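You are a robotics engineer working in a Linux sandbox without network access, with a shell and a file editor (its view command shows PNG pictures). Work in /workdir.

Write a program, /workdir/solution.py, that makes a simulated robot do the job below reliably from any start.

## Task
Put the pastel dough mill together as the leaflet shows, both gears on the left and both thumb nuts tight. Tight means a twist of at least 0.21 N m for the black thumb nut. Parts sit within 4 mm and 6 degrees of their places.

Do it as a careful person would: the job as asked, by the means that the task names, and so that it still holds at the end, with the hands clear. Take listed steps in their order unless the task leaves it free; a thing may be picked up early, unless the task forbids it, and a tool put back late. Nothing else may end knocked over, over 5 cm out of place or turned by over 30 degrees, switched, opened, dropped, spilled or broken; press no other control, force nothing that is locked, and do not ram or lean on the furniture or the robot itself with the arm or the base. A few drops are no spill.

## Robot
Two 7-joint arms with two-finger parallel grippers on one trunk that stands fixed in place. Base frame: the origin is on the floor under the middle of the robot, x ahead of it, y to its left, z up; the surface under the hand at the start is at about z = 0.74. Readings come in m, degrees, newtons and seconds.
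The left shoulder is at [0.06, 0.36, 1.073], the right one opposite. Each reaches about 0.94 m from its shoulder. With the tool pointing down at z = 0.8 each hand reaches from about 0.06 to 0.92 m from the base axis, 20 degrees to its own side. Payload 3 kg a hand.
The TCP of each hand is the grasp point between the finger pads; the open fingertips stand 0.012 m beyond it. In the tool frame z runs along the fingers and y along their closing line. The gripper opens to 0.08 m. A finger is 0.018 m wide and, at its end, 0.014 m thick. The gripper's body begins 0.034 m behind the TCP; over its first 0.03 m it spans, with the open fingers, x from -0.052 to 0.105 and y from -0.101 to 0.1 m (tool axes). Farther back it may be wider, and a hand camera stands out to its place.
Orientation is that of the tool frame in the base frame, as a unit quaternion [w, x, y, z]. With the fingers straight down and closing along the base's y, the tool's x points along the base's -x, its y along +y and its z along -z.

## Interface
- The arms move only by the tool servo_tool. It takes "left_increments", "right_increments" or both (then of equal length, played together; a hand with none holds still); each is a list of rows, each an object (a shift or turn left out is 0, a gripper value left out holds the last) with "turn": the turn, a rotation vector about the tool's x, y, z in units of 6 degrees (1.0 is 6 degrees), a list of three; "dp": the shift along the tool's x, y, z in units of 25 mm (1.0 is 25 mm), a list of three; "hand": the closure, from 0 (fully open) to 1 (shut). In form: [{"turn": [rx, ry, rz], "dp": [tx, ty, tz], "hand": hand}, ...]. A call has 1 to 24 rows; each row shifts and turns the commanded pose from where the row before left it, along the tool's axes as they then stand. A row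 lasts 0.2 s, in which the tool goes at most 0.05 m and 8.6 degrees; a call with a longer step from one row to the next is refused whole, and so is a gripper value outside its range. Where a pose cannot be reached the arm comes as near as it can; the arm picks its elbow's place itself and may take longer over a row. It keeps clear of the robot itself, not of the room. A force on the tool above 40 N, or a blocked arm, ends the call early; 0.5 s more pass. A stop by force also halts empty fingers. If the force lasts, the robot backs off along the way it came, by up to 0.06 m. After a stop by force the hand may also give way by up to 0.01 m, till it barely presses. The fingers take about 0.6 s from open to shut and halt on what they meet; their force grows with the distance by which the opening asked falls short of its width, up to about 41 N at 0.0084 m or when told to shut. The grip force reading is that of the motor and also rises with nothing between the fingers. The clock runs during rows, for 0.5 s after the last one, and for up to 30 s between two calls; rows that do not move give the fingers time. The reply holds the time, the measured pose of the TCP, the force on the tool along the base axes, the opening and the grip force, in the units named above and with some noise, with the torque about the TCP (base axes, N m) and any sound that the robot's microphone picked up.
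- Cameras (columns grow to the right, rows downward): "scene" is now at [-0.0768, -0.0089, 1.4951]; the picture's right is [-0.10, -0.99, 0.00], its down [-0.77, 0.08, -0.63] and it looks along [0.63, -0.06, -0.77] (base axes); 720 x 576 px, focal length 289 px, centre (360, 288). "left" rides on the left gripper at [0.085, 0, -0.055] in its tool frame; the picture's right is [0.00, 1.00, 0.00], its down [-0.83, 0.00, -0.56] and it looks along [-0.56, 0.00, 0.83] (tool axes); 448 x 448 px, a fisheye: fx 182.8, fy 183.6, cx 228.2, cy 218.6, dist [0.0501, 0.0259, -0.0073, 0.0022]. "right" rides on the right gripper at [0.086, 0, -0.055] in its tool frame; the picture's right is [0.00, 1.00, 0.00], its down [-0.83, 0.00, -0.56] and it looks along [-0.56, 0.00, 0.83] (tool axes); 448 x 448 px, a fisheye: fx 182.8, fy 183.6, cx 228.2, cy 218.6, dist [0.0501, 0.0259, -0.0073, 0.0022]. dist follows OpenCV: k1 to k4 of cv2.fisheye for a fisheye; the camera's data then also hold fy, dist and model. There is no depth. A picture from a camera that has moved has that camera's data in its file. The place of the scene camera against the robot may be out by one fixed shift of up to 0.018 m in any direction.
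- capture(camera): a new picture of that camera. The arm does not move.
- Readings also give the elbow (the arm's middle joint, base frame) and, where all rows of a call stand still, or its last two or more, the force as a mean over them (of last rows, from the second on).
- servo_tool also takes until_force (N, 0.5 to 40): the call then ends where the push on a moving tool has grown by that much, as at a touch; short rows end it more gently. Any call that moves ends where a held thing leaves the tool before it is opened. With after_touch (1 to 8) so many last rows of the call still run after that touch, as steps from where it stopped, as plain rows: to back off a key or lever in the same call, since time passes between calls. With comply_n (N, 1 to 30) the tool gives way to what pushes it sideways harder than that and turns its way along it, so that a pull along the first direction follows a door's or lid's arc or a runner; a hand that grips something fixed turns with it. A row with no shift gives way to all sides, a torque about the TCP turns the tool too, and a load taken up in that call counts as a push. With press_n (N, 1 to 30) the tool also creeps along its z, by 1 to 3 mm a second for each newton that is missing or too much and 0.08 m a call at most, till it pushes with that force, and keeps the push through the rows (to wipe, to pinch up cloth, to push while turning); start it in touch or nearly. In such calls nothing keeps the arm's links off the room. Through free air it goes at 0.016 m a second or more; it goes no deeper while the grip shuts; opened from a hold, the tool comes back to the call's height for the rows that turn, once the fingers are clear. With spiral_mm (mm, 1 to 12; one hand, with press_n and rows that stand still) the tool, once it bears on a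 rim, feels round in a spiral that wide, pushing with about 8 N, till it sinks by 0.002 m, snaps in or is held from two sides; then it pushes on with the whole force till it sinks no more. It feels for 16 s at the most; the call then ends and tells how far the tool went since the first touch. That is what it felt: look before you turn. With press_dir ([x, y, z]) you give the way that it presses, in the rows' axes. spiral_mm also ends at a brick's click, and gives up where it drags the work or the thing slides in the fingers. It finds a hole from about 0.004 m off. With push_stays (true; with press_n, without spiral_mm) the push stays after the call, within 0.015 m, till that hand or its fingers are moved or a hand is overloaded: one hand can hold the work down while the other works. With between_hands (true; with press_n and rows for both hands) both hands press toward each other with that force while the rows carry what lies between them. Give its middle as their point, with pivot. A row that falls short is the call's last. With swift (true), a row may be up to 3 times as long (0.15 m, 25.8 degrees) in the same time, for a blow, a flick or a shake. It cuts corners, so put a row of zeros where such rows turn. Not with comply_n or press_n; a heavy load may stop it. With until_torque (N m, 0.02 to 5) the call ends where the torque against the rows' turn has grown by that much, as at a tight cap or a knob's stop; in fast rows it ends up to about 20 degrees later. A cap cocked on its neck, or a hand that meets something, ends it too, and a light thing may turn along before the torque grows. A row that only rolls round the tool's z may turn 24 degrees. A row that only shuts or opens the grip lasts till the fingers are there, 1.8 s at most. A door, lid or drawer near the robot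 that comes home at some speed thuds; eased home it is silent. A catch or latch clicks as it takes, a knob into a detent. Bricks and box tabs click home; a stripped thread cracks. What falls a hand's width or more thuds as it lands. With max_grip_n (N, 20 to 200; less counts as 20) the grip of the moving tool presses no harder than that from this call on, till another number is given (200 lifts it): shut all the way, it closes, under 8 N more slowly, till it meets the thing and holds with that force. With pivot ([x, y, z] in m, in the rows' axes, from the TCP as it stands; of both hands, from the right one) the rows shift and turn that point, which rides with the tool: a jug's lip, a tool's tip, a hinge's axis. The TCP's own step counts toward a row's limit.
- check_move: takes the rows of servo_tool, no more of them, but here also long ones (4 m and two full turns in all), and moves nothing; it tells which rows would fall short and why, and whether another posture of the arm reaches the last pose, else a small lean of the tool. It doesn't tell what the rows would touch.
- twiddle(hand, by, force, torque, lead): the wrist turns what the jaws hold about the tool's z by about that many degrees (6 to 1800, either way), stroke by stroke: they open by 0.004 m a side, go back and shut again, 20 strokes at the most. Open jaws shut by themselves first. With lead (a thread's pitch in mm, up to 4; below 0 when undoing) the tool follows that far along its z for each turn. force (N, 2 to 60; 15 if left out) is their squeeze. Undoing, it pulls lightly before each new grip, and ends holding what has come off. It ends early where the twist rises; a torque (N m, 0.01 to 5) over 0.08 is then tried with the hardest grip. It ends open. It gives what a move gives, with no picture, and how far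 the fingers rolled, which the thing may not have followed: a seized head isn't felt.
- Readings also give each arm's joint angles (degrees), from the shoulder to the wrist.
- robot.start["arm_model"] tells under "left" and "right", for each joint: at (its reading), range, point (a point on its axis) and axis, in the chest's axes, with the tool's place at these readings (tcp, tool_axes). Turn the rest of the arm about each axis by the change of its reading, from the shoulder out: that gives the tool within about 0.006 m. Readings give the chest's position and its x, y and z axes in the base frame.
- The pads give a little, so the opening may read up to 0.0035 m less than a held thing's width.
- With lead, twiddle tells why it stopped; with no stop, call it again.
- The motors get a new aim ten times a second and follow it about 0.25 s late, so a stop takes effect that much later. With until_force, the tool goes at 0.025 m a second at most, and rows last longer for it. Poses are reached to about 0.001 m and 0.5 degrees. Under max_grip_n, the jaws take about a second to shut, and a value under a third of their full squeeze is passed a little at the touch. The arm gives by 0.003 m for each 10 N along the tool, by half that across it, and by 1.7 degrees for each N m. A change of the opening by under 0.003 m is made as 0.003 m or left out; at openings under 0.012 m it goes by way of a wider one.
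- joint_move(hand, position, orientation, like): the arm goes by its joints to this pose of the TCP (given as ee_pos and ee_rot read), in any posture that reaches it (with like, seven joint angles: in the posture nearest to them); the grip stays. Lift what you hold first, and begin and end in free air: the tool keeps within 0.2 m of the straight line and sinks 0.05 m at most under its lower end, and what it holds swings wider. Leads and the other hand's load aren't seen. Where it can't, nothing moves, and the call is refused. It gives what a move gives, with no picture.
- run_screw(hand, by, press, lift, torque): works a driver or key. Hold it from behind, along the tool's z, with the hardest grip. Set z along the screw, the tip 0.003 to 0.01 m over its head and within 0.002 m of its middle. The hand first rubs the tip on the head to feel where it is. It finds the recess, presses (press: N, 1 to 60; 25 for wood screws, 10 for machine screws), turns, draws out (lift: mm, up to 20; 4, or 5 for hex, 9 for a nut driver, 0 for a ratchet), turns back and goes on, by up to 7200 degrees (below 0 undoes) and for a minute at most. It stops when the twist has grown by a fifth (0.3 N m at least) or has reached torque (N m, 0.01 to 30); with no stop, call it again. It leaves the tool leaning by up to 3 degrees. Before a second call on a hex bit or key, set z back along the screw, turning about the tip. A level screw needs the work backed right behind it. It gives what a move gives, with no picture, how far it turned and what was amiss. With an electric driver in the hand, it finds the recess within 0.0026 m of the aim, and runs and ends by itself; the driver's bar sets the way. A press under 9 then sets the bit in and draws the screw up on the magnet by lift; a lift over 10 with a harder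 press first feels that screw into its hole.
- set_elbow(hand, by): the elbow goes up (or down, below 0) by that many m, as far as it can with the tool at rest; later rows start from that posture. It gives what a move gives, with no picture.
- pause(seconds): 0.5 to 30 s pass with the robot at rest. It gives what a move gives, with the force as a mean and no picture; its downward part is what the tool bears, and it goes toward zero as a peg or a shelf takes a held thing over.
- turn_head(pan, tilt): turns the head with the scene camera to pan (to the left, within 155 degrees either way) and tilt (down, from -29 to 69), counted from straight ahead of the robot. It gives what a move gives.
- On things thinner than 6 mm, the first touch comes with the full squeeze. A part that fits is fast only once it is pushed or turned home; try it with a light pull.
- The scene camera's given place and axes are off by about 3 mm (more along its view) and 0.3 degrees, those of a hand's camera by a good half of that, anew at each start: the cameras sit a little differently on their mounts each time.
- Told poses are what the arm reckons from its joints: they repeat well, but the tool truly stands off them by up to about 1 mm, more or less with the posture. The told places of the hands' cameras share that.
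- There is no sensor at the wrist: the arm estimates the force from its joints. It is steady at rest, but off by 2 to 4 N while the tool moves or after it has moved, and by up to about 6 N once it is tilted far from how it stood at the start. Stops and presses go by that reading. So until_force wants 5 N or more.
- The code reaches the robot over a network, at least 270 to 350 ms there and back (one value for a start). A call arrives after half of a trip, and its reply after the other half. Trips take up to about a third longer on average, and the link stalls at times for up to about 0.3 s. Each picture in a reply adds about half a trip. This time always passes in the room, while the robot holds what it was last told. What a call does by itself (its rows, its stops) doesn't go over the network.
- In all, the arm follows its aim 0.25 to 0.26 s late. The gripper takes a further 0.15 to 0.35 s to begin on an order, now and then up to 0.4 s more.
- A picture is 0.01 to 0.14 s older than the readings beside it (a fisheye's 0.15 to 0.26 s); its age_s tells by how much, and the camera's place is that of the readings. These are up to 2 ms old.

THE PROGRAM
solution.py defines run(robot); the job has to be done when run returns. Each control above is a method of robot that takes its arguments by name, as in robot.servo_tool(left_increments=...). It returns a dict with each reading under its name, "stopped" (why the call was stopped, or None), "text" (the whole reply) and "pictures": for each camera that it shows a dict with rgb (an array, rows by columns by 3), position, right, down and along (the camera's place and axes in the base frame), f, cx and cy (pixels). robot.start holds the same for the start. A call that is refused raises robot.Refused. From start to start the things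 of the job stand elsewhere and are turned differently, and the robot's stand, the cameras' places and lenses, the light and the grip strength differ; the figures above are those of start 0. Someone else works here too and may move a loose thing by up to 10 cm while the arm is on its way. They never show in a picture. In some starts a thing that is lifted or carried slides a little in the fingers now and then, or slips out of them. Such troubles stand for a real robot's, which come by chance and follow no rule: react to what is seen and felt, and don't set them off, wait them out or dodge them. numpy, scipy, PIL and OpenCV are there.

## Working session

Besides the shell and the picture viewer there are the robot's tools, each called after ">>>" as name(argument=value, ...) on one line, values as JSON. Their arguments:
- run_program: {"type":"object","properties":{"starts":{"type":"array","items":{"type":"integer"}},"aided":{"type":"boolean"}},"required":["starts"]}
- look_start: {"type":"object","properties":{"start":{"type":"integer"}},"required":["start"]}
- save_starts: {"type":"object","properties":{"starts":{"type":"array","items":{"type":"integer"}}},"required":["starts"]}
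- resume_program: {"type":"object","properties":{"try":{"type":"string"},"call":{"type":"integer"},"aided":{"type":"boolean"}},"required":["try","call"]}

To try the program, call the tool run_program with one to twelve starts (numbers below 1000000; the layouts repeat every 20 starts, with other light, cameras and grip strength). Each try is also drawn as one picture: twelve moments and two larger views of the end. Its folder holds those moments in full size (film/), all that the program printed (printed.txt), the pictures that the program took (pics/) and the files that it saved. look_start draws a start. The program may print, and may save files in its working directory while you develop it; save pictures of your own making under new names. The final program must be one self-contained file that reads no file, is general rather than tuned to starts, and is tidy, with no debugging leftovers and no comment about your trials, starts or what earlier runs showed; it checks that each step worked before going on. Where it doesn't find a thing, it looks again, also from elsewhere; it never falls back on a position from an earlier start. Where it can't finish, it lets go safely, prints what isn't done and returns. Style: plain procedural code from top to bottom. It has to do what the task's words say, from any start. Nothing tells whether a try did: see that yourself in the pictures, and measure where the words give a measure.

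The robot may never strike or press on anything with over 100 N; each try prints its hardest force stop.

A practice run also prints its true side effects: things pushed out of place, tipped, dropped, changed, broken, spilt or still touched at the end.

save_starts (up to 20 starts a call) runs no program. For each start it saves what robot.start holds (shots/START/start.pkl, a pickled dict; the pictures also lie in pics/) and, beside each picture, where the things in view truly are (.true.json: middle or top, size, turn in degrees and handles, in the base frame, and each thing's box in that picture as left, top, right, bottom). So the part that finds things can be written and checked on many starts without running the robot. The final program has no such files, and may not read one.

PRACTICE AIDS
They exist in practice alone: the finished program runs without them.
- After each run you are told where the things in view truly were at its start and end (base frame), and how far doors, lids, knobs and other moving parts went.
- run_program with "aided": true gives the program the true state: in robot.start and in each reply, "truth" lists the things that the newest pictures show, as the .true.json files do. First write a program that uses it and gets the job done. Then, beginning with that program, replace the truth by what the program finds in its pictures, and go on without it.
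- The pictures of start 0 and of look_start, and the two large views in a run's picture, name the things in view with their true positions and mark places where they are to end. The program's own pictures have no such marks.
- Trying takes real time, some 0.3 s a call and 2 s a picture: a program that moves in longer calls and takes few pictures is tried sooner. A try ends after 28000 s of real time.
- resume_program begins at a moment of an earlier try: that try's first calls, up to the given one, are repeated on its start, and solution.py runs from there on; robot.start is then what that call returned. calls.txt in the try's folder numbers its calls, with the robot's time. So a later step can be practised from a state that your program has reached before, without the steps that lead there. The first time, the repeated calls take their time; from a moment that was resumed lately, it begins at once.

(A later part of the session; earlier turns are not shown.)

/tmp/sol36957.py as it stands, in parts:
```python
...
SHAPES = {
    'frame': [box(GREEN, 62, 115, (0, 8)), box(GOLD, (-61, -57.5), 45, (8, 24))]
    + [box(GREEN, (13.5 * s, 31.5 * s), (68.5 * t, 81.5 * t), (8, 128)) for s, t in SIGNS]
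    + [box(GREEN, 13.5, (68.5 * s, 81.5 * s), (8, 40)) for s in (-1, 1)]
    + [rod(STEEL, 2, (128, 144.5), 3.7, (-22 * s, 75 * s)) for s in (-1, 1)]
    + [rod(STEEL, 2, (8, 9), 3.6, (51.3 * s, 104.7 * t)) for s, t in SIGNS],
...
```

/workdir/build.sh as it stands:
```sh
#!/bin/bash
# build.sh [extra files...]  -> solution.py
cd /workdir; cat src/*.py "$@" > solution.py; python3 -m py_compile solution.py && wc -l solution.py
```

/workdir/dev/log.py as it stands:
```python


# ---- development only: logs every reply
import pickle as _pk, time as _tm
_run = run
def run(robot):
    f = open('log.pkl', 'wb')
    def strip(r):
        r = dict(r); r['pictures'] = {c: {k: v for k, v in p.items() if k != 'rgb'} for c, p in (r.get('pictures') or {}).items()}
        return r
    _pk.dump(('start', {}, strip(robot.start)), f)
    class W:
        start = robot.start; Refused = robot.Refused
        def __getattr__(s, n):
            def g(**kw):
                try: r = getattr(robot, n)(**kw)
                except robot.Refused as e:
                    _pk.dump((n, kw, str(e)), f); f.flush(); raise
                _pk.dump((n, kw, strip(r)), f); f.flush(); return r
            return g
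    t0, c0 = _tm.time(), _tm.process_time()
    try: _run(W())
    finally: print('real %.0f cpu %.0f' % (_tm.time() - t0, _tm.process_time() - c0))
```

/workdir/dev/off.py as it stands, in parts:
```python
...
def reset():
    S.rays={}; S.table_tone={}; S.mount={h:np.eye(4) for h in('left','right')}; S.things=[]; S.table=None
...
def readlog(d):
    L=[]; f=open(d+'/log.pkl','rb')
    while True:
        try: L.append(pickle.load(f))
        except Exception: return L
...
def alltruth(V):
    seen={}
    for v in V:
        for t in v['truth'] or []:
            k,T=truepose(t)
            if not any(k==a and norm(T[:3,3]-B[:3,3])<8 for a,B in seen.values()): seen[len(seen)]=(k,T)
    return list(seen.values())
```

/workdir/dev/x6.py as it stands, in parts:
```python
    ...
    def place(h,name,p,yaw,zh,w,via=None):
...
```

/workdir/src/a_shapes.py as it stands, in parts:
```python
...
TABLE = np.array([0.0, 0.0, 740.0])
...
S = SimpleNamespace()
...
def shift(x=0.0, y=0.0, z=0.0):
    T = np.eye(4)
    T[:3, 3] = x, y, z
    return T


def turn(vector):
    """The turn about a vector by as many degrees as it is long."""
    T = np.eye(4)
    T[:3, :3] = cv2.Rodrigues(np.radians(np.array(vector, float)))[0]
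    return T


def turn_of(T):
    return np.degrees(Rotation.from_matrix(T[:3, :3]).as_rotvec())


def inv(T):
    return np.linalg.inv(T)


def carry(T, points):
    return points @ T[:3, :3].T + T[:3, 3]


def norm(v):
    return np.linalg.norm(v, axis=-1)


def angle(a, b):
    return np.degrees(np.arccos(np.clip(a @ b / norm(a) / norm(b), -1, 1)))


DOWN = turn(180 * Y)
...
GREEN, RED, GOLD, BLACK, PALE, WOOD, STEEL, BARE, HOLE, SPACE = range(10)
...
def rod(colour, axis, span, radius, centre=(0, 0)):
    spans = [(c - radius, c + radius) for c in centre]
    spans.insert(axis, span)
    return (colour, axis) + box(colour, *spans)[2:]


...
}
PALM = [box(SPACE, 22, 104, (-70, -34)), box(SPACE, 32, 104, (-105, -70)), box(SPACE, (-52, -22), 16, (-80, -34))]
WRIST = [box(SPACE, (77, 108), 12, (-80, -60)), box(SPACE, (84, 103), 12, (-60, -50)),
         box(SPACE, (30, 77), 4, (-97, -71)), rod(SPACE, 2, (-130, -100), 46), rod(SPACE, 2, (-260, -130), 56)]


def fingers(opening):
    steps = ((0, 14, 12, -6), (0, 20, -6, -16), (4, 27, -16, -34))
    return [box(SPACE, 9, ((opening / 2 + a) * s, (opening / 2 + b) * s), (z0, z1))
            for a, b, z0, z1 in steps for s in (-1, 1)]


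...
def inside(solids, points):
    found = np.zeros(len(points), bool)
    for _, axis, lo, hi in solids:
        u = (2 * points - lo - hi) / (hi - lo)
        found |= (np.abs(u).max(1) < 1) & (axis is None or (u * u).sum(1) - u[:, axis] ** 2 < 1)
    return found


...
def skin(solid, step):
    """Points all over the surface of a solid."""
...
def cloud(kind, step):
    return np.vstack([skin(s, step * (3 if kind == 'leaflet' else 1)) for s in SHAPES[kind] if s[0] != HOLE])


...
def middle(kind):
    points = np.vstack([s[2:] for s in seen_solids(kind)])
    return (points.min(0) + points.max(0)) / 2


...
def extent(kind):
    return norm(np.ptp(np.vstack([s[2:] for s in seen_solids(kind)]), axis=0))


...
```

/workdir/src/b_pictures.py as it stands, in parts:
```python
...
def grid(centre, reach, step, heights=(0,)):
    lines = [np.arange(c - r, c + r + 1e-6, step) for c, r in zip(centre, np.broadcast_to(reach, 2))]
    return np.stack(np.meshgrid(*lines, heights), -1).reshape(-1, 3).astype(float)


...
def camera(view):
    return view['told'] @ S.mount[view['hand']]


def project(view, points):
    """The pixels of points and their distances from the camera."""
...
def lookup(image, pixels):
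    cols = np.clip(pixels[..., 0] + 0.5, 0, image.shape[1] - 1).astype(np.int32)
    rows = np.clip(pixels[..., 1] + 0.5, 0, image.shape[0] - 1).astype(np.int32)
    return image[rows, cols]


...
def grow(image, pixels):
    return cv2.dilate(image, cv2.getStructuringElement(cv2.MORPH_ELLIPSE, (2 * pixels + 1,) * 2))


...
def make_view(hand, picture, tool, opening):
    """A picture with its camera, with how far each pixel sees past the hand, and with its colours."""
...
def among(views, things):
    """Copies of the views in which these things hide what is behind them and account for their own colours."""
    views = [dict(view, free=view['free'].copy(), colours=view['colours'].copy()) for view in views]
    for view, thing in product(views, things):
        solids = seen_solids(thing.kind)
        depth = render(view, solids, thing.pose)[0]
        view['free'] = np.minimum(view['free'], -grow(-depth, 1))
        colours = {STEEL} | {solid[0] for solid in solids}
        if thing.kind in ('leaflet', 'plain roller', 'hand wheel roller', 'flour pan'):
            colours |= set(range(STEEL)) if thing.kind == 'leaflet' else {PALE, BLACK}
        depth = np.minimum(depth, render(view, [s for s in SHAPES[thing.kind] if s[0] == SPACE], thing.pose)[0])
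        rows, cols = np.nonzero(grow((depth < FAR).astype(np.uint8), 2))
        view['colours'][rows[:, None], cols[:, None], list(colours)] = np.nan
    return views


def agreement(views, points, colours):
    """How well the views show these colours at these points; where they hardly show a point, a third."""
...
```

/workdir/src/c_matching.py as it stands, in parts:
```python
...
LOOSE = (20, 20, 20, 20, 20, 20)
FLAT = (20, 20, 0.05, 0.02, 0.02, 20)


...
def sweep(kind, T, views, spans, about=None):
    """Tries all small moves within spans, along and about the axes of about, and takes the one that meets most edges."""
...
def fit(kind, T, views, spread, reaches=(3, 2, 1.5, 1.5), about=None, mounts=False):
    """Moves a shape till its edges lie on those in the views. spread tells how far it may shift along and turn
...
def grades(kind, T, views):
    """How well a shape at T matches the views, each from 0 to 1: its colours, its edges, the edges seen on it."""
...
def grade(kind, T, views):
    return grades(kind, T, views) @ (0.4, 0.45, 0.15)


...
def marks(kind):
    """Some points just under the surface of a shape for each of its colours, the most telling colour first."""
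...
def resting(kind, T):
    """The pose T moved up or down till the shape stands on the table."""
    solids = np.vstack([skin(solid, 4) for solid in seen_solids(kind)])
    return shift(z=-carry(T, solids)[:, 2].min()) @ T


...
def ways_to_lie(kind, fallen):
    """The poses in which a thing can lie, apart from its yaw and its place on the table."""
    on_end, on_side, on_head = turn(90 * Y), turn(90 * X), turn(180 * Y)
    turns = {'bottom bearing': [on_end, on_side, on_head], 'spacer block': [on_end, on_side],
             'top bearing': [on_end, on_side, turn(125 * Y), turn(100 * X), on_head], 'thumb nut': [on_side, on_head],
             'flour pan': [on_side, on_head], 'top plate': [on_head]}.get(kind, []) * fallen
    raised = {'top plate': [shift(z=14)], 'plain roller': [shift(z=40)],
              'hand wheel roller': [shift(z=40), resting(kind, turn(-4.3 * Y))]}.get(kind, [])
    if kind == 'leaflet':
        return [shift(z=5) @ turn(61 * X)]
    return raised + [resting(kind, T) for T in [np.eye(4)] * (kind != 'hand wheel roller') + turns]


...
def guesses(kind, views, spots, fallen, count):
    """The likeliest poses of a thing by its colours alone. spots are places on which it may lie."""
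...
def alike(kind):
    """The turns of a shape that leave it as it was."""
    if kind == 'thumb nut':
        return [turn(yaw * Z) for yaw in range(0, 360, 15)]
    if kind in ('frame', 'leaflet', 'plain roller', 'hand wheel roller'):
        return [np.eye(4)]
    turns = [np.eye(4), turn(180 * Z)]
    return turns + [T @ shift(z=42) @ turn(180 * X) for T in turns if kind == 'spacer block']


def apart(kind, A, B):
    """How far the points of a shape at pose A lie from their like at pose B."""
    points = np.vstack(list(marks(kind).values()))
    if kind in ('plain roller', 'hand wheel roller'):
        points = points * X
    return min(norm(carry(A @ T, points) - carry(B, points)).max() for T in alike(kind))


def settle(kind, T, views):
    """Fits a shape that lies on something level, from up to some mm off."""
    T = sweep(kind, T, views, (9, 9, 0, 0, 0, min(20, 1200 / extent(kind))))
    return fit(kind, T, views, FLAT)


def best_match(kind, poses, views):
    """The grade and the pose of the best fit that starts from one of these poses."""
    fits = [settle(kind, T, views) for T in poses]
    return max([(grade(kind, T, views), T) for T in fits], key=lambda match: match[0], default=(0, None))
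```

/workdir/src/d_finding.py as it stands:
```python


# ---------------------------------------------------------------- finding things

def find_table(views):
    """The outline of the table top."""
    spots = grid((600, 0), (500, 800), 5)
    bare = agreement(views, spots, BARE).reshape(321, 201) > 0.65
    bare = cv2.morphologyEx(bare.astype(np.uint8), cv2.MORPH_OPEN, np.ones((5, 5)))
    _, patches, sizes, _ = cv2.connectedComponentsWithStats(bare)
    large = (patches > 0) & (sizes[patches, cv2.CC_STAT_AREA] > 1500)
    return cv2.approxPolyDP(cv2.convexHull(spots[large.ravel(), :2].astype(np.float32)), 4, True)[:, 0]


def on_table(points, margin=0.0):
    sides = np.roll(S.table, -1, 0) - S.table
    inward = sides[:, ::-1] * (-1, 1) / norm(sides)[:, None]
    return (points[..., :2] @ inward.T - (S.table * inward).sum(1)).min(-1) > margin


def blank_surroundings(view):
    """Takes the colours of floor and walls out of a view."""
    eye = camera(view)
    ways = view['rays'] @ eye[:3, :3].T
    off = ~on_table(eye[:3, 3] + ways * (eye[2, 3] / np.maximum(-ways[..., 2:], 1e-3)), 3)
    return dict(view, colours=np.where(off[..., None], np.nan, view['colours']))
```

```bash
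cd /workdir && mkdir -p old && cp -r src old/src_a && python3 - <<'EOF'
import re
p='src/a_shapes.py'; s=open(p).read()
s=s.replace("""rod(SPACE, 2, (-130, -100), 46), rod(SPACE, 2, (-260, -130), 56)]
""","""rod(SPACE, 2, (-130, -100), 46), rod(SPACE, 2, (-260, -130), 56)]
WRIST_JOINT = rod(SPACE, 1, (-100, 100), 55, (88, -207))
""")
open(p,'w').write(s)
p='src/c_matching.py'; s=open(p).read()
s=s[:s.index('def settle(')]+'''def settle(kind, T, views):
    """Fits a shape that lies on something level, from up to some mm off."""
    T = sweep(kind, T, views, (9, 9, 0, 0, 0, min(20, 1200 / extent(kind))))
    return fit(kind, T, views, FLAT)


def best_match(kind, poses, views):
    """The grade and the pose of the best fit that starts from one of these poses."""
    if not poses:
        return 0, None
    T = max([settle(kind, T, views) for T in poses], key=lambda T: grade(kind, T, views))
    if kind in ('frame', 'leaflet'):
        return grade(kind, T, views), T
    level = fit(kind, T, views, LEVEL, (1.5, 1.5))
    tipped = fit(kind, T, views, LOOSE, (4, 3, 2, 2, 1.5, 1.5))
    if grade(kind, tipped, views) > grade(kind, level, views) + (0 if kind in ROLLERS else 0.05):
        level = tipped
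    return grade(kind, level, views), level
'''
s=s.replace("FLAT = (20, 20, 0.05, 0.02, 0.02, 20)\n","LEVEL = (20, 20, 0.5, 0.02, 0.02, 20)\nFLAT = (20, 20, 0.05, 0.02, 0.02, 20)\n")
s=s.replace("""    if kind in ('frame', 'leaflet', 'plain roller', 'hand wheel roller'):""","""    if kind in ('frame', 'leaflet') + ROLLERS:""")
s=s.replace("""    if kind in ('plain roller', 'hand wheel roller'):""","""    if kind in ROLLERS:""")
s=s.replace("'flour pan': [on_side, on_head]","'flour pan': [on_end, on_side, on_head]")
open(p,'w').write(s)
p='src/a_shapes.py'; s=open(p).read()
s=s.replace("PALM = [","ROLLERS = ('plain roller', 'hand wheel roller')\nPALM = [")
open(p,'w').write(s)
p='src/b_pictures.py'; s=open(p).read()
s=s.replace("if thing.kind in ('leaflet', 'plain roller', 'hand wheel roller', 'flour pan'):","if thing.kind in ('leaflet', 'flour pan') + ROLLERS:")
open(p,'w').write(s)
EOF
rm src/d_finding.py
cat >> src/b_pictures.py <<'EOF'


def find_table(views):
    """The outline of the table top."""
    spots = grid((600, 0), (500, 800), 5)
    bare = agreement(views, spots, BARE).reshape(321, 201) > 0.65
    bare = cv2.morphologyEx(bare.astype(np.uint8), cv2.MORPH_OPEN, np.ones((5, 5)))
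    _, patches, sizes, _ = cv2.connectedComponentsWithStats(bare)
    large = (patches > 0) & (sizes[patches, cv2.CC_STAT_AREA] > 1500)
    return cv2.approxPolyDP(cv2.convexHull(spots[large.ravel(), :2].astype(np.float32)), 4, True)[:, 0]


def on_table(points, margin=0.0):
    sides = np.roll(S.table, -1, 0) - S.table
    inward = sides[:, ::-1] * (-1, 1) / norm(sides)[:, None]
    return (points[..., :2] @ inward.T - (S.table * inward).sum(1)).min(-1) > margin


def blank_surroundings(view):
    """Takes the colours of floor and walls out of a view."""
    eye = camera(view)
    ways = view['rays'] @ eye[:3, :3].T
    off = ~on_table(eye[:3, 3] + ways * (eye[2, 3] / np.maximum(-ways[..., 2:], 1e-3)), 3)
    return dict(view, colours=np.where(off[..., None], np.nan, view['colours']))
EOF
cat > src/e_moving.py <<'EOF'


# ---------------------------------------------------------------- moving the arms

SIDE = {'left': 1, 'right': -1}
OTHER = {'left': 'right', 'right': 'left'}
MAP_CORNER, MAP_CELL, MAP_SIZE = np.array([0.0, -900.0]), 1.5, (800, 1200)
MOST_STRAIN = 5


class Setback(Exception):
    """A step did not go as planned."""


def tool(hand):
    T = shift(*(np.array(S.read[hand + '_ee_pos']) * 1000 - TABLE))
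    T[:3, :3] = Rotation.from_quat(np.roll(S.read[hand + '_ee_rot'], -1)).as_matrix()
    return T


def opening(hand):
    return S.read[hand + '_width'] * 1000


def call(name, **arguments):
    """Calls one of the robot's controls, keeps its readings and notices when the held part is gone."""
    reply = getattr(S.robot, name)(**arguments)
    S.read.update(reply)
    part = S.held
    if part and ('left the tool' in (reply.get('stopped') or '') or opening(part.hand) < part.width - 5):
        part.pose, S.held, S.mishap = tool(part.hand) @ part.grip, None, True
        S.missing.append(part)
        raise Setback('the %s slipped out of the fingers' % part.kind)
    return reply


def look(hand):
    return make_view(hand, call('capture', camera=hand)['pictures'][hand], tool(hand), opening(hand))


def set_opening(hand, width):
    call('servo_tool', **{hand + '_increments': [{'hand': float(np.clip(1 - width / 80, 0, 1))}]})


def rows_through(poses):
    steps = [inv(A) @ B for A, B in zip(poses, poses[1:])]
    return [{'dp': (T[:3, 3] / 25).tolist(), 'turn': (turn_of(T) / 6).tolist()} for T in steps]


def line(A, B, stride, swing):
    """Poses from A to B, at most stride mm and swing degrees apart."""
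    way, spin = B[:3, 3] - A[:3, 3], turn_of(inv(A) @ B)
    count = max(1, int(np.ceil(max(norm(way) / stride, norm(spin) / swing))))
    return [shift(*way * k / count) @ A @ turn(spin * k / count) for k in range(1, count + 1)]


def follow(hand, poses, **options):
    """Takes the hand through the poses. Tells whether it got to the last one."""
    poses = [tool(hand)] + poses
    for k in range(0, len(poses) - 1, 24):
        stopped = call('servo_tool', **{hand + '_increments': rows_through(poses[k:k + 25])}, **options)['stopped']
        miss = inv(poses[k:k + 25][-1]) @ tool(hand)
        if stopped or norm(miss[:3, 3]) > 10 or norm(turn_of(miss)) > 3:
            return False
    return True


def ease(hand, goal, stride=5.0):
    """Moves straight and slowly, and stops at a touch. Tells whether the hand got there."""
    return follow(hand, line(tool(hand), goal, stride, 2), until_force=9)


def map_cells(points):
    cells = np.clip((points[..., :2] - MAP_CORNER) / MAP_CELL, 0, np.array(MAP_SIZE) - 1).astype(np.int32)
    return cells[..., 0], cells[..., 1]


def height_map(things, margin):
    """The height of the highest thing within margin of each place on the table."""
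    heights = np.zeros(MAP_SIZE, np.float32)
    for thing in things:
        points = carry(thing.pose, cloud(thing.kind, 2.0))
        np.maximum.at(heights, map_cells(points), points[:, 2] + 12 * (thing.kind == 'leaflet'))
    return grow(heights, max(1, round(margin / MAP_CELL)))


def headroom(heights, points):
    return (points[:, 2] - heights[map_cells(points)]).min()


@lru_cache(None)
def hand_points(width):
    return np.vstack([skin(solid, 4) for solid in fingers(width)] + [skin(solid, 6) for solid in PALM + WRIST[:3]]
                     + [skin(solid, 12) for solid in WRIST[3:]])


@lru_cache(None)
def joint_points():
    return skin(WRIST_JOINT, 20)


def arm_points(hand, T, width):
    """Points all over the hand at pose T and on the wrist joint behind it, which stands toward the shoulder."""
    back = np.r_[(60, 360 * SIDE[hand]) - T[:2, 3], 0] @ T[:3, :3]
    joint = T @ turn(np.degrees(np.arctan2(back[1], back[0])) * Z)
    return np.vstack([carry(T, hand_points(round(width))), carry(joint, joint_points())])


def polar(hand, T):
    """A tool pose as distance and bearing from the shoulder, roll from the middle of the wrist's range, height, lean."""
    x, y = T[:2, 3] - (60, 360 * SIDE[hand])
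    bearing = np.degrees(np.arctan2(y, x))
    axis = np.array([T[1, 2], -T[0, 2], 0])
    lean = axis / (norm(axis) + 1e-12) * angle(-Z, T[:3, 2])
    level = turn(-lean) @ T
    roll = np.degrees(np.arctan2(-level[1, 0], -level[0, 0])) - bearing + 45 * SIDE[hand]
    return np.r_[np.hypot(x, y), bearing, (roll + 180) % 360 - 180, T[2, 3], lean[:2]]


def from_polar(hand, radius, bearing, roll, z, lean_x=0.0, lean_y=0.0):
    x, y = radius * np.cos(np.radians(bearing)), radius * np.sin(np.radians(bearing))
    yaw = bearing + roll - 45 * SIDE[hand]
    return shift(60 + x, 360 * SIDE[hand] + y, z) @ turn((lean_x, lean_y, 0)) @ turn(yaw * Z) @ DOWN


def strain(hand, T):
    """How awkward a tool pose is for an arm: too far out, too close in, or too near the end of the wrist's roll."""
    radius, _, roll = polar(hand, T @ shift(z=-207))[:3]
    return (max(0, radius - 690) / 40) ** 2 + (max(0, 400 - radius) / 45) ** 2 + (max(0, abs(roll) - 120) / 16) ** 2


def arc(hand, A, B, stride, swing):
    """Poses from A to B that swing round the shoulder and keep the wrist within its range."""
    a, b = polar(hand, A), polar(hand, B)
    d = b - a
    length = norm(np.r_[d[0], np.radians(d[1]) * max(a[0], b[0]), d[3]])
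    count = max(1, int(np.ceil(max(length / stride, np.hypot(d[1] + d[2], norm(d[4:])) / swing))))
    return [from_polar(hand, *(a + d * k / count)) for k in range(1, count + 1)]


def paced(poses, stride, swing):
    """Rows along a finely divided path, which speed up and slow down gently."""
    fine = [poses[0]] + [T for A, B in zip(poses, poses[1:]) for T in line(A, B, 1.5, 0.5)]
    work = np.cumsum([0] + [max(norm(B[:3, 3] - A[:3, 3]) / stride, norm(turn_of(inv(A) @ B)) / swing)
                            for A, B in zip(fine, fine[1:])])
    pace = np.ones(int(np.ceil(work[-1])) + 1)
    pace[[0, -1]] = 0.5
    return [fine[min(k, len(fine) - 1)] for k in np.searchsorted(work, np.cumsum(pace) / pace.sum() * work[-1] - 1e-9)]


def travel(hand, goal):
    """Takes the hand and what it holds over everything on the way, to a pose or to a safe height above it."""
    load = S.held if S.held and S.held.hand == hand else None
    heights = np.maximum(height_map(S.things, 14), 0 if load else 70)
    path = [tool(hand)] + arc(hand, tool(hand), goal, 10, 5)
    need = []
    for T in path:
        points = arm_points(hand, T, opening(hand))
        if load:
            points = np.vstack([points, carry(T @ load.grip, cloud(load.kind, 4.0))])
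        need.append(max(T[2, 3] + 16 - headroom(heights, points), 0 if load else T[2, 3]))
    order = np.arange(len(need))
    need = np.minimum(np.maximum.accumulate(need), np.maximum.accumulate(need[::-1])[::-1])
    need[0] = max(need[0], path[0][2, 3])
    need = (need - 14 * np.maximum(np.abs(order - order[:, None]) - 1, 0)).max(1)
    route = [path[0]] + [shift(z=z - T[2, 3]) @ T for z, T in zip(need, path)]
    if not follow(hand, paced(route, *((22, 6) if load else (38, 7.8)))):
        raise Setback('the %s arm was held up on its way' % hand)


def within_reach(hand, poses):
    """Whether the arm can go through these poses in turn."""
    poses = [tool(hand)] + poses
    path = poses[:1] + [T for A, B in zip(poses, poses[1:]) for T in arc(hand, A, B, 250, 70)]
    try:
        return 'every row is in reach' in call('check_move', **{hand + '_increments': rows_through(path)})['text']
    except S.robot.Refused:
        return False


def park(hand):
    goal = shift(400, 620 * SIDE[hand], 350) @ DOWN
    if norm(tool(hand)[:3, 3] - goal[:3, 3]) > 30:
        travel(hand, goal)


def look_from(hand, T):
    park(OTHER[hand])
    travel(hand, T)
    return look(hand)
EOF
cat > src/f_stock.py <<'EOF'


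# ---------------------------------------------------------------- keeping track of things

STOCK = ['top plate', 'hand wheel roller', 'plain roller', 'roller rest', 'flour pan'] + [
    kind for kind in ('thumb nut', 'top bearing', 'bottom bearing', 'spacer block') for _ in range(2)]
FIXTURES = ('frame', 'leaflet', 'plate rest', 'roller rest')
LOOKOUTS = (('left', 420, 300), ('left', 680, 300), ('left', 680, 0),
            ('right', 680, -300), ('right', 420, -300), ('right', 420, 0))


def new_thing(kind, pose=None):
    return SimpleNamespace(kind=kind, pose=pose, seated=False)


def without(things, thing):
    return [other for other in things if other is not thing]


def pass_mark(kind):
    return 0.5 if kind in ('thumb nut', 'top bearing', 'bottom bearing') else 0.42


def survey(yaw):
    """Views of the whole table."""
    return [look_from(hand, shift(x, y, 310) @ turn(-yaw * SIDE[hand] * Z) @ DOWN) for hand, x, y in LOOKOUTS]


def look_round(place, height):
    """Views of a place from three sides."""
    above = shift(*place[:2], height) @ DOWN
    hand = min(SIDE, key=lambda hand: abs(polar(hand, above)[0] - 540))
    radius, bearing = polar(hand, above)[:2]
    rolls = np.array([110, 0, -110]) * np.copysign(1, polar(hand, tool(hand))[2])
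    return [look_from(hand, from_polar(hand, np.clip(radius, 400, 720), bearing, roll, height)) for roll in rolls]


def table_spots():
    spots = grid((600, 0), (500, 800), 4)
    return spots[on_table(spots, 12)]


def find_fixture(kind, views, spots):
    mark, pose = best_match(kind, guesses(kind, views, spots, False, 3), views)
    if mark > pass_mark(kind):
        S.things.append(new_thing(kind, pose))
    return mark > pass_mark(kind)


def find_workplace():
    """Finds the table, the frame and the leaflet, and checks the hand cameras against the frame. Gives the views."""
    views = []
    for yaw in (0, 70):
        views += survey(yaw)
        S.table = find_table(views)
        if find_fixture('frame', [blank_surroundings(view) for view in views], grid((550, 0), 220, 5)):
            break
    else:
        raise Setback('the frame is nowhere to be seen')
    S.frame = frame = S.things[0]
    spots = table_spots()
    find_fixture('leaflet', among(views, [frame]), spots[spots[:, 0] > frame.pose[0, 3]])
    for hand in ('right', 'left'):
        for x, y, z, yaw in ((-30, 0, 230, 0), (0, 10, 190, -100), (10, -20, 210, 60)):
            views.append(look_from(hand, frame.pose @ shift(x, y * SIDE[hand], z) @ turn(yaw * SIDE[hand] * Z) @ DOWN))
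    frame.pose = fit('frame', frame.pose, views, FLAT, (8, 6, 4, 3, 2))
    frame.pose = fit('frame', frame.pose, views, FLAT, (8, 6, 4, 3, 2, 2, 1.5, 1.5, 1.5), mounts=True)
    return views


def in_sight(thing, views):
    points = carry(thing.pose, np.vstack(list(marks(thing.kind).values())))
    sights = [(view['free'], *project(view, points)) for view in views]
    return any(np.mean(distance < np.minimum(lookup(free, pixels), 330)) > 0.8 for free, pixels, distance in sights)


def lose(thing):
    S.things = without(S.things, thing)
    S.missing.append(thing)


def recheck(views, target=None):
    """Fits the target and the loose things in sight anew. Those that are no longer there go missing."""
    all_there = True
    for thing in S.things:
        if thing.seated or thing.kind in FIXTURES or not (thing is target or in_sight(thing, views)):
            continue
        between = among(views, without(S.things, thing))
        if thing is target or in_sight(thing, between):
            mark, pose = best_match(thing.kind, [thing.pose], between)
            if mark > pass_mark(thing.kind):
                thing.pose = pose
            else:
                lose(thing)
                all_there = False
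    return all_there


def search(views):
    """Looks for the missing things in these views."""
    views = among([blank_surroundings(view) for view in views], S.things)
    spots = table_spots()
    spots = spots[height_map([thing for thing in S.things if thing.kind == 'leaflet'], 8)[map_cells(spots)] == 0]
    if S.mishap:
        tops = spots + height_map(S.things, 0)[map_cells(spots)][:, None] * Z
        spots = np.vstack([spots, tops[tops[:, 2] > 0]])
    for thing in sorted(S.missing, key=lambda thing: STOCK.index(thing.kind)):
        mark, pose = best_match(thing.kind, guesses(thing.kind, views, spots, S.mishap, 3), views)
        if mark > pass_mark(thing.kind):
            found = [new_thing(thing.kind, pose)]
            if thing.kind == 'top plate' and abs(pose[2, 3] - 14) < 2:
                S.things = [other for other in S.things if other.kind != 'plate rest']
                found.append(new_thing('plate rest', shift(z=-14) @ pose))
            S.missing, S.things, views = without(S.missing, thing), S.things + found, among(views, found)


def take_stock():
    """Looks for the missing things: round where they were last, then all over the table."""
    for thing in S.missing:
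        if thing.pose is not None and any(thing is other for other in S.missing):
            place, thing.pose = carry(thing.pose, middle(thing.kind)), None
            views = look_round(place, 190)
            recheck(views)
            search(views)
    for yaw in (70, 0):
        if any(thing.kind not in FIXTURES for thing in S.missing):
            views = survey(yaw)
            recheck(views)
            search(views)
EOF
cat > src/g_grasps.py <<'EOF'


# ---------------------------------------------------------------- choosing a grasp

# For each part: its width in the fingers, heights of the grasp over its foot, shifts toward the hand's camera.
FITTING_HOLDS = {
    'flour pan': (56, (20,), (14, 20, 26)),
    'bottom bearing': (21, (19,), (0,)),
    'spacer block': (21, (37,), (0,)),
    'top bearing': (14, (36.5,), (0,)),
    'plain roller': (40, (0, 4), (14, 20, 26, 32)),
    'hand wheel roller': (40, (0, 4), (14, 20, 26, 32)),
    'top plate': (58, (5, 14), (0, -10, 10, -20, 20)),
    'thumb nut': (31, (23,), (0,)),
}
BLOCKS = ('bottom bearing', 'spacer block', 'top bearing')


def suits(kind, grasp, width):
    """Whether the hand, at this pose in a part's frame, meets the part with its pads alone."""
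    points = carry(inv(grasp), cloud(kind, 2.0))
    return not inside(PALM + WRIST, points - 3 * Z).any() and not inside(fingers(width + 2), points).any()


@lru_cache(None)
def fitting_holds(kind):
    """Grasps from above with which a part can go into the frame: (cost, tool pose in the part's frame, width)."""
    width, heights, shifts = FITTING_HOLDS[kind]
    leans = (0,) if kind == 'thumb nut' else (0, -8, 8, -16, 16, -24, 24)
    holds = [(abs(lean) / 8 + abs(x) / 20 + (z - heights[0]) / 6,
              shift(z=z) @ turn(flip * Z) @ DOWN @ shift(x) @ turn(lean * Y), width)
             for z, x, lean, flip in product(heights, shifts, leans, (0, 180))]
    return [hold for hold in holds if suits(kind, *hold[1:])]


@lru_cache(None)
def moving_holds(kind):
    """Grasps from all sides, for standing a part up or for taking it to a better place."""
    height = {'top bearing': 11, 'thumb nut': 18.5}.get(kind, middle(kind)[2])
    widths = {0: 21, 180: 21, 90: 36, 270: 36} if kind in BLOCKS else dict.fromkeys((0, 180), FITTING_HOLDS[kind][0])
    shifts = (0, -20, 20, -40, 40) if extent(kind) > 100 else (0,)
    leans = range(-40, 41, 10) if kind in ROLLERS else range(0, 360, 8)
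    holds = [(back / 8 + abs(x) / 20 + (width == 36),
              shift(x, 0, height) @ turn(yaw * Z) @ DOWN @ turn(lean * Y) @ shift(z=-back), width)
             for (yaw, width), x, lean, back in product(widths.items(), shifts, leans, (0, 4, 8, 11))]
    return [hold for hold in holds if suits(kind, *hold[1:])]


def stances(part):
    """Poses that all describe the part as it lies, each with a cost."""
    T = part.pose
    if part.kind in ROLLERS:
        level = T @ turn(-np.degrees(np.arctan2(T[2, 1], T[2, 2])) * X)
        return [(abs(roll) / 12, level @ turn(roll * X)) for roll in (0, -8, 8, -16, 16, -24, 24)]
    if part.kind == 'thumb nut' and abs(T[2, 2]) < 0.95:
        T = T @ turn(np.degrees(np.arctan2(T[2, 1], T[2, 0])) * Z)
        return [(0, T), (0, T @ turn(180 * Z))]
    return [(0, T @ A) for A in alike(part.kind)]


def way_in(T):
    """The way back from a grasp: as nearly straight up as the fingers allow."""
    way = Z - T[2, 1] * T[:3, 1]
    return way / norm(way)


def can_grasp(heights, hand, T, width):
    return all(headroom(heights, arm_points(hand, shift(*back * way_in(T)) @ T, width)) > 1.2 for back in (0, 20, 50))


def drop_at(heights, hand, T, width):
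    """How far above the pose T the hand has to let go."""
    return max(0, 2 - headroom(heights, arm_points(hand, T, width + 8)))


def ways_down(kind, grip):
    """The poses in which a part so held can be let go on the table, with their costs. Upright costs least."""
    found = []
    turns = alike(kind)[::6] if kind == 'thumb nut' else alike(kind)
    for lying, A, tip in product(ways_to_lie(kind, True)[-1:] if kind in ROLLERS else ways_to_lie(kind, True),
                                 turns, (0, -6, 6, -12, 12)):
        pose = lying @ A @ inv(grip) @ turn(tip * Y) @ grip
        if (pose @ inv(grip))[2, 2] < -0.55:
            pose = resting(kind, pose)
            if carry(pose @ inv(grip), hand_points(50))[:, 2].min() > 1:
                found.append((10 * (1 - lying[2, 2]) + abs(tip) / 6, pose))
    return sorted(found, key=lambda way: way[0])


def grasps(part, holds):
    """The grasps among holds that an arm could make on the part as it lies."""
    found = []
    for (stance_cost, pose), (cost, grasp, width) in product(stances(part), holds):
        T = pose @ grasp
        for hand in SIDE if T[2, 2] < -0.55 and abs(T[2, 1]) < 0.5 else ():
            if strain(hand, T) < MOST_STRAIN:
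                cost_there = strain(hand, T) + norm(tool(hand)[:2, 3] - T[:2, 3]) / 1500 + 3 * (1 + T[2, 2])
                found.append(SimpleNamespace(cost=cost + stance_cost + cost_there, hand=hand, pose=pose,
                                             grasp=grasp, width=width, then=[]))
    return found


def first_workable(part, plans):
    """The cheapest plan that leaves the hand room round the part and that the arm can carry out."""
    tight, wide = (height_map(without(S.things, part), margin) for margin in (3, 9))
    roomy = []
    for plan in sorted(plans, key=lambda plan: plan.cost):
        T = plan.pose @ plan.grasp
        for heights, gap, cost in ((wide, 10, 0), (tight, 8, 2), (tight, 4, 4)):
            if len(roomy) < 60 and can_grasp(heights, plan.hand, T, min(80, plan.width + 2 * gap)):
                plan.opening, plan.cost = min(80, plan.width + 2 * gap), plan.cost + cost
                roomy.append(plan)
                break
    for plan in sorted(roomy, key=lambda plan: plan.cost)[:20]:
        T = plan.pose @ plan.grasp
        park(OTHER[plan.hand])
        if within_reach(plan.hand, [shift(z=150) @ T, T, shift(z=150) @ T] + plan.then):
            return plan
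    return None


def plan_fitting(part, step):
    """A grasp with which the part can go straight to its seat."""
    heights, drops, plans = height_map(without(S.things, part), 2), {}, []
    for plan in grasps(part, fitting_holds(part.kind)):
        T, key = S.frame.pose @ step.seat @ plan.grasp, (plan.hand, id(plan.grasp))
        if key not in drops:
            drops[key] = drop_at(heights, plan.hand, T, plan.width) if strain(plan.hand, T) < MOST_STRAIN else np.inf
        if drops[key] < step.slack - 1:
            plan.cost += strain(plan.hand, T) + drops[key] / 10
            plan.then = [shift(z=max(drops[key], 190 - T[2, 3])) @ T, shift(z=drops[key]) @ T]
            plans.append(plan)
    return first_workable(part, plans)


def plan_moving(part):
    """A grasp with which the part can be set down elsewhere, as nearly upright as may be."""
    costs, plans = {}, grasps(part, moving_holds(part.kind))
    for plan in plans:
        if id(plan.grasp) not in costs:
            costs[id(plan.grasp)] = min([cost for cost, _ in ways_down(part.kind, inv(plan.grasp))], default=np.inf)
        plan.cost += costs[id(plan.grasp)]
    return first_workable(part, [plan for plan in plans if plan.cost < np.inf])
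EOF
cat > src/h_handling.py <<'EOF'


# ---------------------------------------------------------------- handling the parts

PROBES = [(0, 0), (0, 0), (1.2, 0), (-1.2, 0), (0, 1), (0, -1), (2.4, 0), (-2.4, 0),
          (1.2, 1.2), (-1.2, -1.2), (1.2, -1.2), (-1.2, 1.2), (3.6, 0), (-3.6, 0)]


def grip_seen(part, view, grip):
    """Where the picture shows the held part in the tool's frame. It can only slide and turn between the pads."""
    T = sweep(part.kind, view['tool'] @ grip, [view], (7, 0, 7, 0, min(14, 1200 / extent(part.kind)), 0), view['tool'])
    T = fit(part.kind, T, [view], (3, 0.3, 3, 0.1, 5, 2), about=view['tool'])
    return grade(part.kind, T, [view]), inv(view['tool']) @ T


def pick_up(part, plan):
    """Looks at the part from close by, once more just before the hand goes down, and takes it."""
    hand, part.pose = plan.hand, plan.pose
    T = part.pose @ plan.grasp
    camera_side = np.r_[(T @ shift(85, 0, -55) - T)[:2, 3], 0]
    first = shift(*-0.8 * camera_side) @ T
    views = [look_from(hand, first if strain(hand, first) < MOST_STRAIN else shift(*0.6 * camera_side) @ T)]
    set_opening(hand, plan.opening)
    views.append(look_from(hand, shift(*80 * way_in(T)) @ T))
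    if not recheck(views, part):
        raise Setback('not everything lies where it was seen')
    T = part.pose @ plan.grasp
    if not can_grasp(height_map(without(S.things, part), 2), hand, T, plan.opening):
        raise Setback('the hand has no room at the %s' % part.kind)
    for back, stride in ((50, 5), (12, 5), (4, 4), (0, 2)):
        if not ease(hand, shift(*back * way_in(T)) @ T, stride):
            lose(part)
            raise Setback('the hand touched something on its way to the %s' % part.kind)
    set_opening(hand, 0)
    view = look(hand)
    grip = inv(tool(hand)) @ part.pose
    centre = carry(grip, plan.grasp[:3, 3])
    grip = fit(part.kind, tool(hand) @ shift(y=-centre[1]) @ grip, [view], (0.01, 0.5, 0.01, 0.01, 0.01, 3), about=tool(hand))
    if abs(opening(hand) - plan.width) > 4 or grade(part.kind, grip, [view]) < 0.3:
        lose(part)
        raise Setback('the fingers did not get the %s as planned' % part.kind)
    part.hand, part.width, part.grip = hand, opening(hand), inv(tool(hand)) @ grip
    part.seen = grip_seen(part, view, part.grip)[1]
    S.things, S.held = without(S.things, part), part


def check_grip(part, view):
    """Brings the grip up to date if the part has slid in the fingers."""
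    mark, seen = grip_seen(part, view, part.seen)
    if mark > grade(part.kind, view['tool'] @ part.seen, [view]) + 0.06:
        part.grip, part.seen = seen @ inv(part.seen) @ part.grip, seen


def let_go(pose):
    """Opens the fingers a little; the part is then expected at this pose."""
    part, S.held = S.held, None
    part.pose = pose
    S.things.append(part)
    set_opening(part.hand, part.width + 8)


def set_aside():
    """Sets the held part down on a free spot, upright if it can."""
    part, hand = S.held, S.held.hand
    spots = grid((600, 0), (400, 600), 20)
    spots = spots[on_table(spots, 50 + extent(part.kind) / 2)]
    near, far, room = (height_map(S.things, margin) for margin in (8, 30, 110))
    spots = spots[near[map_cells(spots)] == 0]
    costs = norm(spots - tool(hand)[:3, 3]) / 100 + 2 * (room[map_cells(spots)] > 60)
    costs += np.abs(norm(spots[:, :2] - (60, 360 * SIDE[hand])) - 560) / 100
    for _, lying in ways_down(part.kind, part.grip)[:4]:
        lying, options = shift(*-carry(lying, middle(part.kind))[:2]) @ lying, []
        for k, yaw in product(np.argsort(costs)[:400], range(0, 360, 30)):
            pose = shift(*spots[k]) @ turn(yaw * Z) @ lying
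            T = pose @ inv(part.grip)
            if (len(options) < 80 and strain(hand, T) < 2 and not far[map_cells(carry(pose, cloud(part.kind, 4.0)))].any()
                    and headroom(near, arm_points(hand, T, part.width + 8)) > 0.5):
                options.append((costs[k] + strain(hand, T) + norm(turn_of(inv(T) @ tool(hand))) / 90, pose, T))
        for _, pose, T in sorted(options, key=lambda option: option[0])[:12]:
            if within_reach(hand, [shift(z=100) @ T, T]):
                travel(hand, T)
                ease(hand, shift(z=5) @ T) and ease(hand, shift(z=-2) @ T, 1.5)
                return let_go(resting(part.kind, tool(hand) @ part.grip))
    raise Setback('there is no free spot for the %s' % part.kind)


def aim_at_seat(step, views):
    """Takes a new view of the frame and the held part, and gives the pose of the seat as the camera sees it."""
    part = S.held
    view = look(part.hand)
    check_grip(part, view)
    seated = [thing for thing in S.things if thing.seated]
    views += among([view], seated + [new_thing(part.kind, view['tool'] @ part.grip)])
    frame = fit('frame', S.frame.pose, views[-2:], (2, 2, 1, 0.1, 0.1, 0.5), about=S.frame.pose @ step.seat)
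    return frame @ step.seat


def lower_into(step):
    """Lowers the held part into its seat, feeling for the way in if it meets a rim. Gives the pose of the seat."""
    part, hand, views = S.held, S.held.hand, []
    heights = height_map(S.things, 2)
    travel(hand, S.frame.pose @ step.seat @ inv(part.grip))
    for probe in [None] + PROBES:
        seat = aim_at_seat(step, views)
        goal = seat @ inv(part.grip)
        drop = drop_at(heights, hand, S.frame.pose @ step.seat @ inv(part.grip), part.width)
        if drop > step.slack or norm(goal[:2, 2]) > (0.05 if part.kind == 'thumb nut' else 0.6):
            raise Setback('the %s has slid too far in the fingers' % part.kind)
        if probe is None:
            if not (ease(hand, shift(z=tool(hand)[2, 3] - goal[2, 3]) @ goal) and ease(hand, shift(z=step.entry + 10) @ goal)):
                raise Setback('the %s touched something above its seat' % part.kind)
            continue
        goal = shift(*seat[:3, :3] @ np.r_[probe, 0]) @ goal
        end = drop or -4
        stages = [(step.entry + 6, 5), (step.entry + 3, 3), (max(step.entry - 6, end), 1.5)]
        stages += [(end + 8, 5), (end, 2)] if step.entry - 6 > end else []
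        all(ease(hand, shift(z=height) @ goal, stride) for height, stride in stages)
        if tool(hand)[2, 3] - goal[2, 3] < step.slack:
            return seat
        follow(hand, line(tool(hand), shift(z=goal[2, 3] + step.entry + 10 - tool(hand)[2, 3]) @ tool(hand), 6, 2))
    raise Setback('the %s does not go into its seat' % part.kind)


def tighten(hand):
    """Turns the nut under the hand down till it is tight."""
    for _ in range(5):
        reply = call('twiddle', hand=hand, by=1800, force=15, torque=0.3, lead=1.25)
        print('TW', reply['stopped'], {k: v for k, v in reply.items() if not k.startswith(('left_', 'right_', 'chest', 'head', 'pic', 'text', 'truth'))}, tool(hand)[:3, 3])
        if reply['stopped']:
            return
    raise Setback('the thumb nut does not come tight')


def check_seat(part):
    """Looks at a part from two sides to see that it sits in its seat."""
    radius, bearing, roll = polar(part.hand, tool(part.hand))[:3]
    rolls = np.clip(roll, -95, 95) + np.array([50, -50]) * np.copysign(1, roll)
    views = [look_from(part.hand, from_polar(part.hand, radius, bearing, roll, 170)) for roll in rolls]
    views = among(views, without(S.things, part))
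    pose = fit(part.kind, part.pose, views, (3, 3, 3, 1, 1, 2))
    print('SEAT', grades(part.kind, pose, views).round(2), round(grade(part.kind, pose, views), 2), (inv(part.pose) @ pose)[:3, 3].round(1), turn_of(inv(part.pose) @ pose).round(1))
    if grade(part.kind, pose, views) < 0.35 or apart(part.kind, pose, part.pose) > 4:
        lose(part)
        S.mishap = True
        raise Setback('the %s is not in its seat' % part.kind)
    part.seated = True


def fit_part(step):
    """One go at a step. Tells whether it is done; if not, the part has been set down in a better way."""
    parts = [thing for thing in S.things if thing.kind == step.kind and not thing.seated]
    parts.sort(key=lambda part: norm(part.pose[:3, 3] - (S.frame.pose @ step.seat)[:3, 3]))
    for part in parts:
        plan = plan_fitting(part, step)
        if plan:
            pick_up(part, plan)
            lower_into(step)
            let_go(S.frame.pose @ step.seat)
            if step.kind == 'thumb nut':
                tighten(part.hand)
                part.pose = shift(z=-7.5) @ part.pose
            check_seat(part)
            return True
    for part in parts:
        plan = plan_moving(part)
        if plan:
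            pick_up(part, plan)
            set_aside()
            return False
    for part in parts:
        lose(part)
    raise Setback('no %s can be got hold of' % step.kind)


def recover():
    """Frees the hands after a setback and finds out where things are."""
    if S.held:
        set_aside()
    for hand in SIDE:
        if tool(hand)[2, 3] < 200:
            set_opening(hand, min(80, opening(hand) + 8))
            follow(hand, line(tool(hand), shift(z=200 - tool(hand)[2, 3]) @ tool(hand), 20, 2))
    take_stock()
EOF
cat > src/i_job.py <<'EOF'


# ---------------------------------------------------------------- the job

def step(kind, x, y, z, yaw, entry, slack):
    """A part's seat in the frame, how high above it the way gets narrow, and how high above it it may be let go."""
    return SimpleNamespace(kind=kind, seat=shift(x, y, z) @ turn(yaw * Z), entry=entry, slack=slack)


STEPS = [
    step('flour pan', 0, 0, 8, -90, 3, 2),
    step('bottom bearing', 0, 75, 40, 0, 88, 73),
    step('bottom bearing', 0, -75, 40, 0, 88, 73),
    step('hand wheel roller', 0, 0, 62, -90, 7, 4),
    step('spacer block', 0, 75, 62, 0, 66, 51),
    step('spacer block', 0, -75, 62, 0, 66, 51),
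    step('plain roller', 0, 0, 104, -90, 7, 4),
    step('top bearing', 0, 75, 104, 0, 24, 9),
    step('top bearing', 0, -75, 104, 0, 24, 9),
    step('top plate', 0, 0, 128, -90, 19, 3),
    step('thumb nut', -22, 75, 143.5, 0, 0, 2.5),
    step('thumb nut', 22, -75, 143.5, 0, 0, 2.5),
]


def do_step(step):
    """Has several goes at a step. Tells whether it is done."""
    shaken = bool(S.missing)
    for _ in range(12):
        try:
            if shaken:
                recover()
            shaken = False
            if fit_part(step):
                return True
        except Setback as setback:
            print('Setback:', setback)
            shaken = True
    return False


def run(robot):
    S.robot, S.read, S.held, S.mishap = robot, dict(robot.start), None, False
    S.things, S.missing = [], [new_thing(kind) for kind in STOCK]
    S.rays, S.table_tone, S.mount = {}, {}, {hand: np.eye(4) for hand in SIDE}
    to_do = list(STEPS)
    try:
        search(find_workplace())
        while to_do and do_step(to_do[0]):
            print('In place:', to_do.pop(0).kind)
        if S.held:
            set_aside()
        for hand in SIDE:
            park(hand)
    except Setback as setback:
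        print('Setback:', setback)
    print('Not done: ' + ', '.join(step.kind for step in to_do) if to_do else 'The mill is together.')
EOF
./build.sh dev/log.py
```

```text
1360 solution.py
```

```bash
cd /workdir && cat > dev/t7.py <<'EOF'
exec(open('/workdir/dev/off.py').read())
def setpose(h,T):
    S.read[h+'_ee_pos']=(T[:3,3]+TABLE)/1000; S.read[h+'_ee_rot']=np.roll(Rotation.from_matrix(T[:3,:3]).as_quat(),1); S.read[h+'_width']=0.08
park=lambda h:None; within_reach=lambda h,p:True
for s in map(int,sys.argv[1:]):
    reset(); S.read={}; S.held=None
    for h in SIDE: setpose(h,shift(400,620*SIDE[h],350)@DOWN)
    L=readlog(f'runs/010_start{s}'); F,_=pickle.load(open(f'runs/010_start{s}/cal.pkl','rb'))
    tr=alltruth([dict(truth=r.get('truth')) for n,k,r in L if not isinstance(r,str)])
    S.frame=new_thing('frame',F); S.things=[S.frame]+[new_thing(k,T) for k,T in tr if k in SHAPES]
    out=[]; t0=time.time()
    for st in STEPS:
        parts=sorted([t for t in S.things if t.kind==st.kind and not t.seated],key=lambda part: norm(part.pose[:3, 3] - (S.frame.pose @ st.seat)[:3, 3]))
        for p in parts:
            pl=plan_fitting(p,st)
            if pl: break
        if pl:
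            T=pl.pose@pl.grasp; dr=(pl.then[1]-F@st.seat@pl.grasp)[2,3]
            out.append(f"{st.kind[:5]}:{pl.hand[0]} c{pl.cost:.1f}"+(f" lean{angle(-Z,T[:3,2]):.0f}/{angle(-Z,pl.grasp[:3,2]):.0f}" if angle(-Z,T[:3,2])>5 or angle(-Z,pl.grasp[:3,2])>5 else '')+(f" g{(pl.opening-pl.width)/2:.0f}" if pl.opening-pl.width<20 else '')+(f" d{dr:.0f}" if dr and s==20 else ''))
            setpose(pl.hand,pl.then[0]); setpose(OTHER[pl.hand],shift(400,-620*SIDE[pl.hand],350)@DOWN)
        else:
            pl=plan_moving(p); out.append(f"{st.kind[:5]}:MOVE {pl and round(pl.cost,1)}")
        p.pose=F@st.seat; p.seated=True
    print(s,' '.join(out),'%.0fs'%(time.time()-t0),flush=True)
EOF
python3 dev/t7.py 20 21 22 23 24 25 26 27 28 29 30 31
```

```text
20 flour:r c1.9 botto:l c5.5 lean8/8 d41 botto:l c5.5 d54 hand :MOVE 2.4 space:l c1.4 lean8/8 d1 space:l c1.6 d14 plain:r c0.9 top b:l c0.3 top b:l c0.2 top p:l c2.1 g8 thumb:l c0.1 thumb:r c3.9 10s
21 flour:l c1.0 botto:l c5.7 botto:MOVE 4.6 hand :MOVE 0.4 space:r c6.6 lean16/16 space:l c5.8 lean16/16 g8 plain:r c0.9 top b:l c0.3 top b:l c1.4 top p:l c0.1 thumb:r c0.3 thumb:r c0.2 8s
22 flour:l c0.9 botto:l c5.4 botto:MOVE 1.6 hand :r c1.0 lean7/0 space:l c1.7 space:r c2.4 plain:r c0.8 top b:l c0.3 top b:r c0.6 top p:MOVE None thumb:l c0.6 thumb:l c0.3 21s
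23 flour:l c0.9 botto:l c5.5 botto:MOVE 1.8 hand :MOVE 0.3 space:l c1.4 space:r c1.9 plain:r c0.9 top b:l c0.3 top b:r c0.4 top p:MOVE None thumb:l c0.5 thumb:l c0.8 16s
24 flour:l c0.9 botto:l c8.2 lean8/8 g8 botto:l c7.5 lean8/8 g8 hand :l c1.9 lean9/0 space:l c1.5 space:l c1.6 plain:r c1.2 top b:r c0.2 top b:r c0.2 top p:r c1.6 lean8/8 thumb:r c0.1 thumb:l c0.5 1s
25 flour:l c1.0 botto:l c7.3 lean16/16 botto:l c5.6 hand :r c3.9 space:r c1.5 space:r c4.5 lean16/16 plain:l c1.3 top b:r c0.6 top b:l c0.3 top p:l c0.1 thumb:l c0.2 thumb:l c0.2 1s
26 flour:l c0.9 botto:l c13.3 lean16/16 g8 botto:l c5.7 hand :r c1.6 space:l c1.7 space:l c1.8 plain:r c1.4 top b:l c0.3 top b:l c0.4 top p:l c2.1 g8 thumb:l c0.2 thumb:r c0.3 1s
27 flour:l c2.9 g8 botto:l c5.5 botto:MOVE 4.9 hand :r c1.7 space:l c6.5 lean24/24 g8 space:l c1.5 plain:r c1.0 top b:r c0.2 top b:r c0.1 top p:r c3.1 g8 thumb:r c0.1 thumb:r c0.2 5s
28 flour:l c1.0 botto:l c5.4 lean8/8 botto:MOVE 3.2 hand :r c1.1 space:l c1.4 lean8/8 space:l c1.9 plain:r c1.0 top b:l c0.3 top b:l c0.7 top p:l c0.1 thumb:l c0.1 thumb:r c0.3 6s
29 flour:r c1.3 botto:l c5.4 lean8/8 botto:l c7.5 g8 hand :r c4.2 lean16/8 space:l c1.5 lean8/8 space:l c1.8 plain:r c0.9 top b:l c0.2 top b:l c0.3 top p:l c2.1 g8 thumb:l c0.1 thumb:l c0.2 1s
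30 flour:l c1.0 botto:l c7.5 lean8/8 g8 botto:r c5.7 lean8/8 hand :MOVE 0.1 space:r c5.0 lean24/24 space:MOVE 1.1 plain:r c2.1 lean8/0 top b:r c0.1 top b:r c0.1 top p:r c1.6 lean8/8 thumb:l c0.6 thumb:r c3.8 16s
31 flour:l c1.0 botto:l c5.3 lean8/8 botto:MOVE 1.6 hand :r c4.3 lean4/8 space:l c1.5 lean8/8 space:l c1.6 plain:r c0.9 top b:l c1.3 lean8/8 top b:l c0.3 top p:MOVE None thumb:r c0.3 thumb:r c0.3 16s
```

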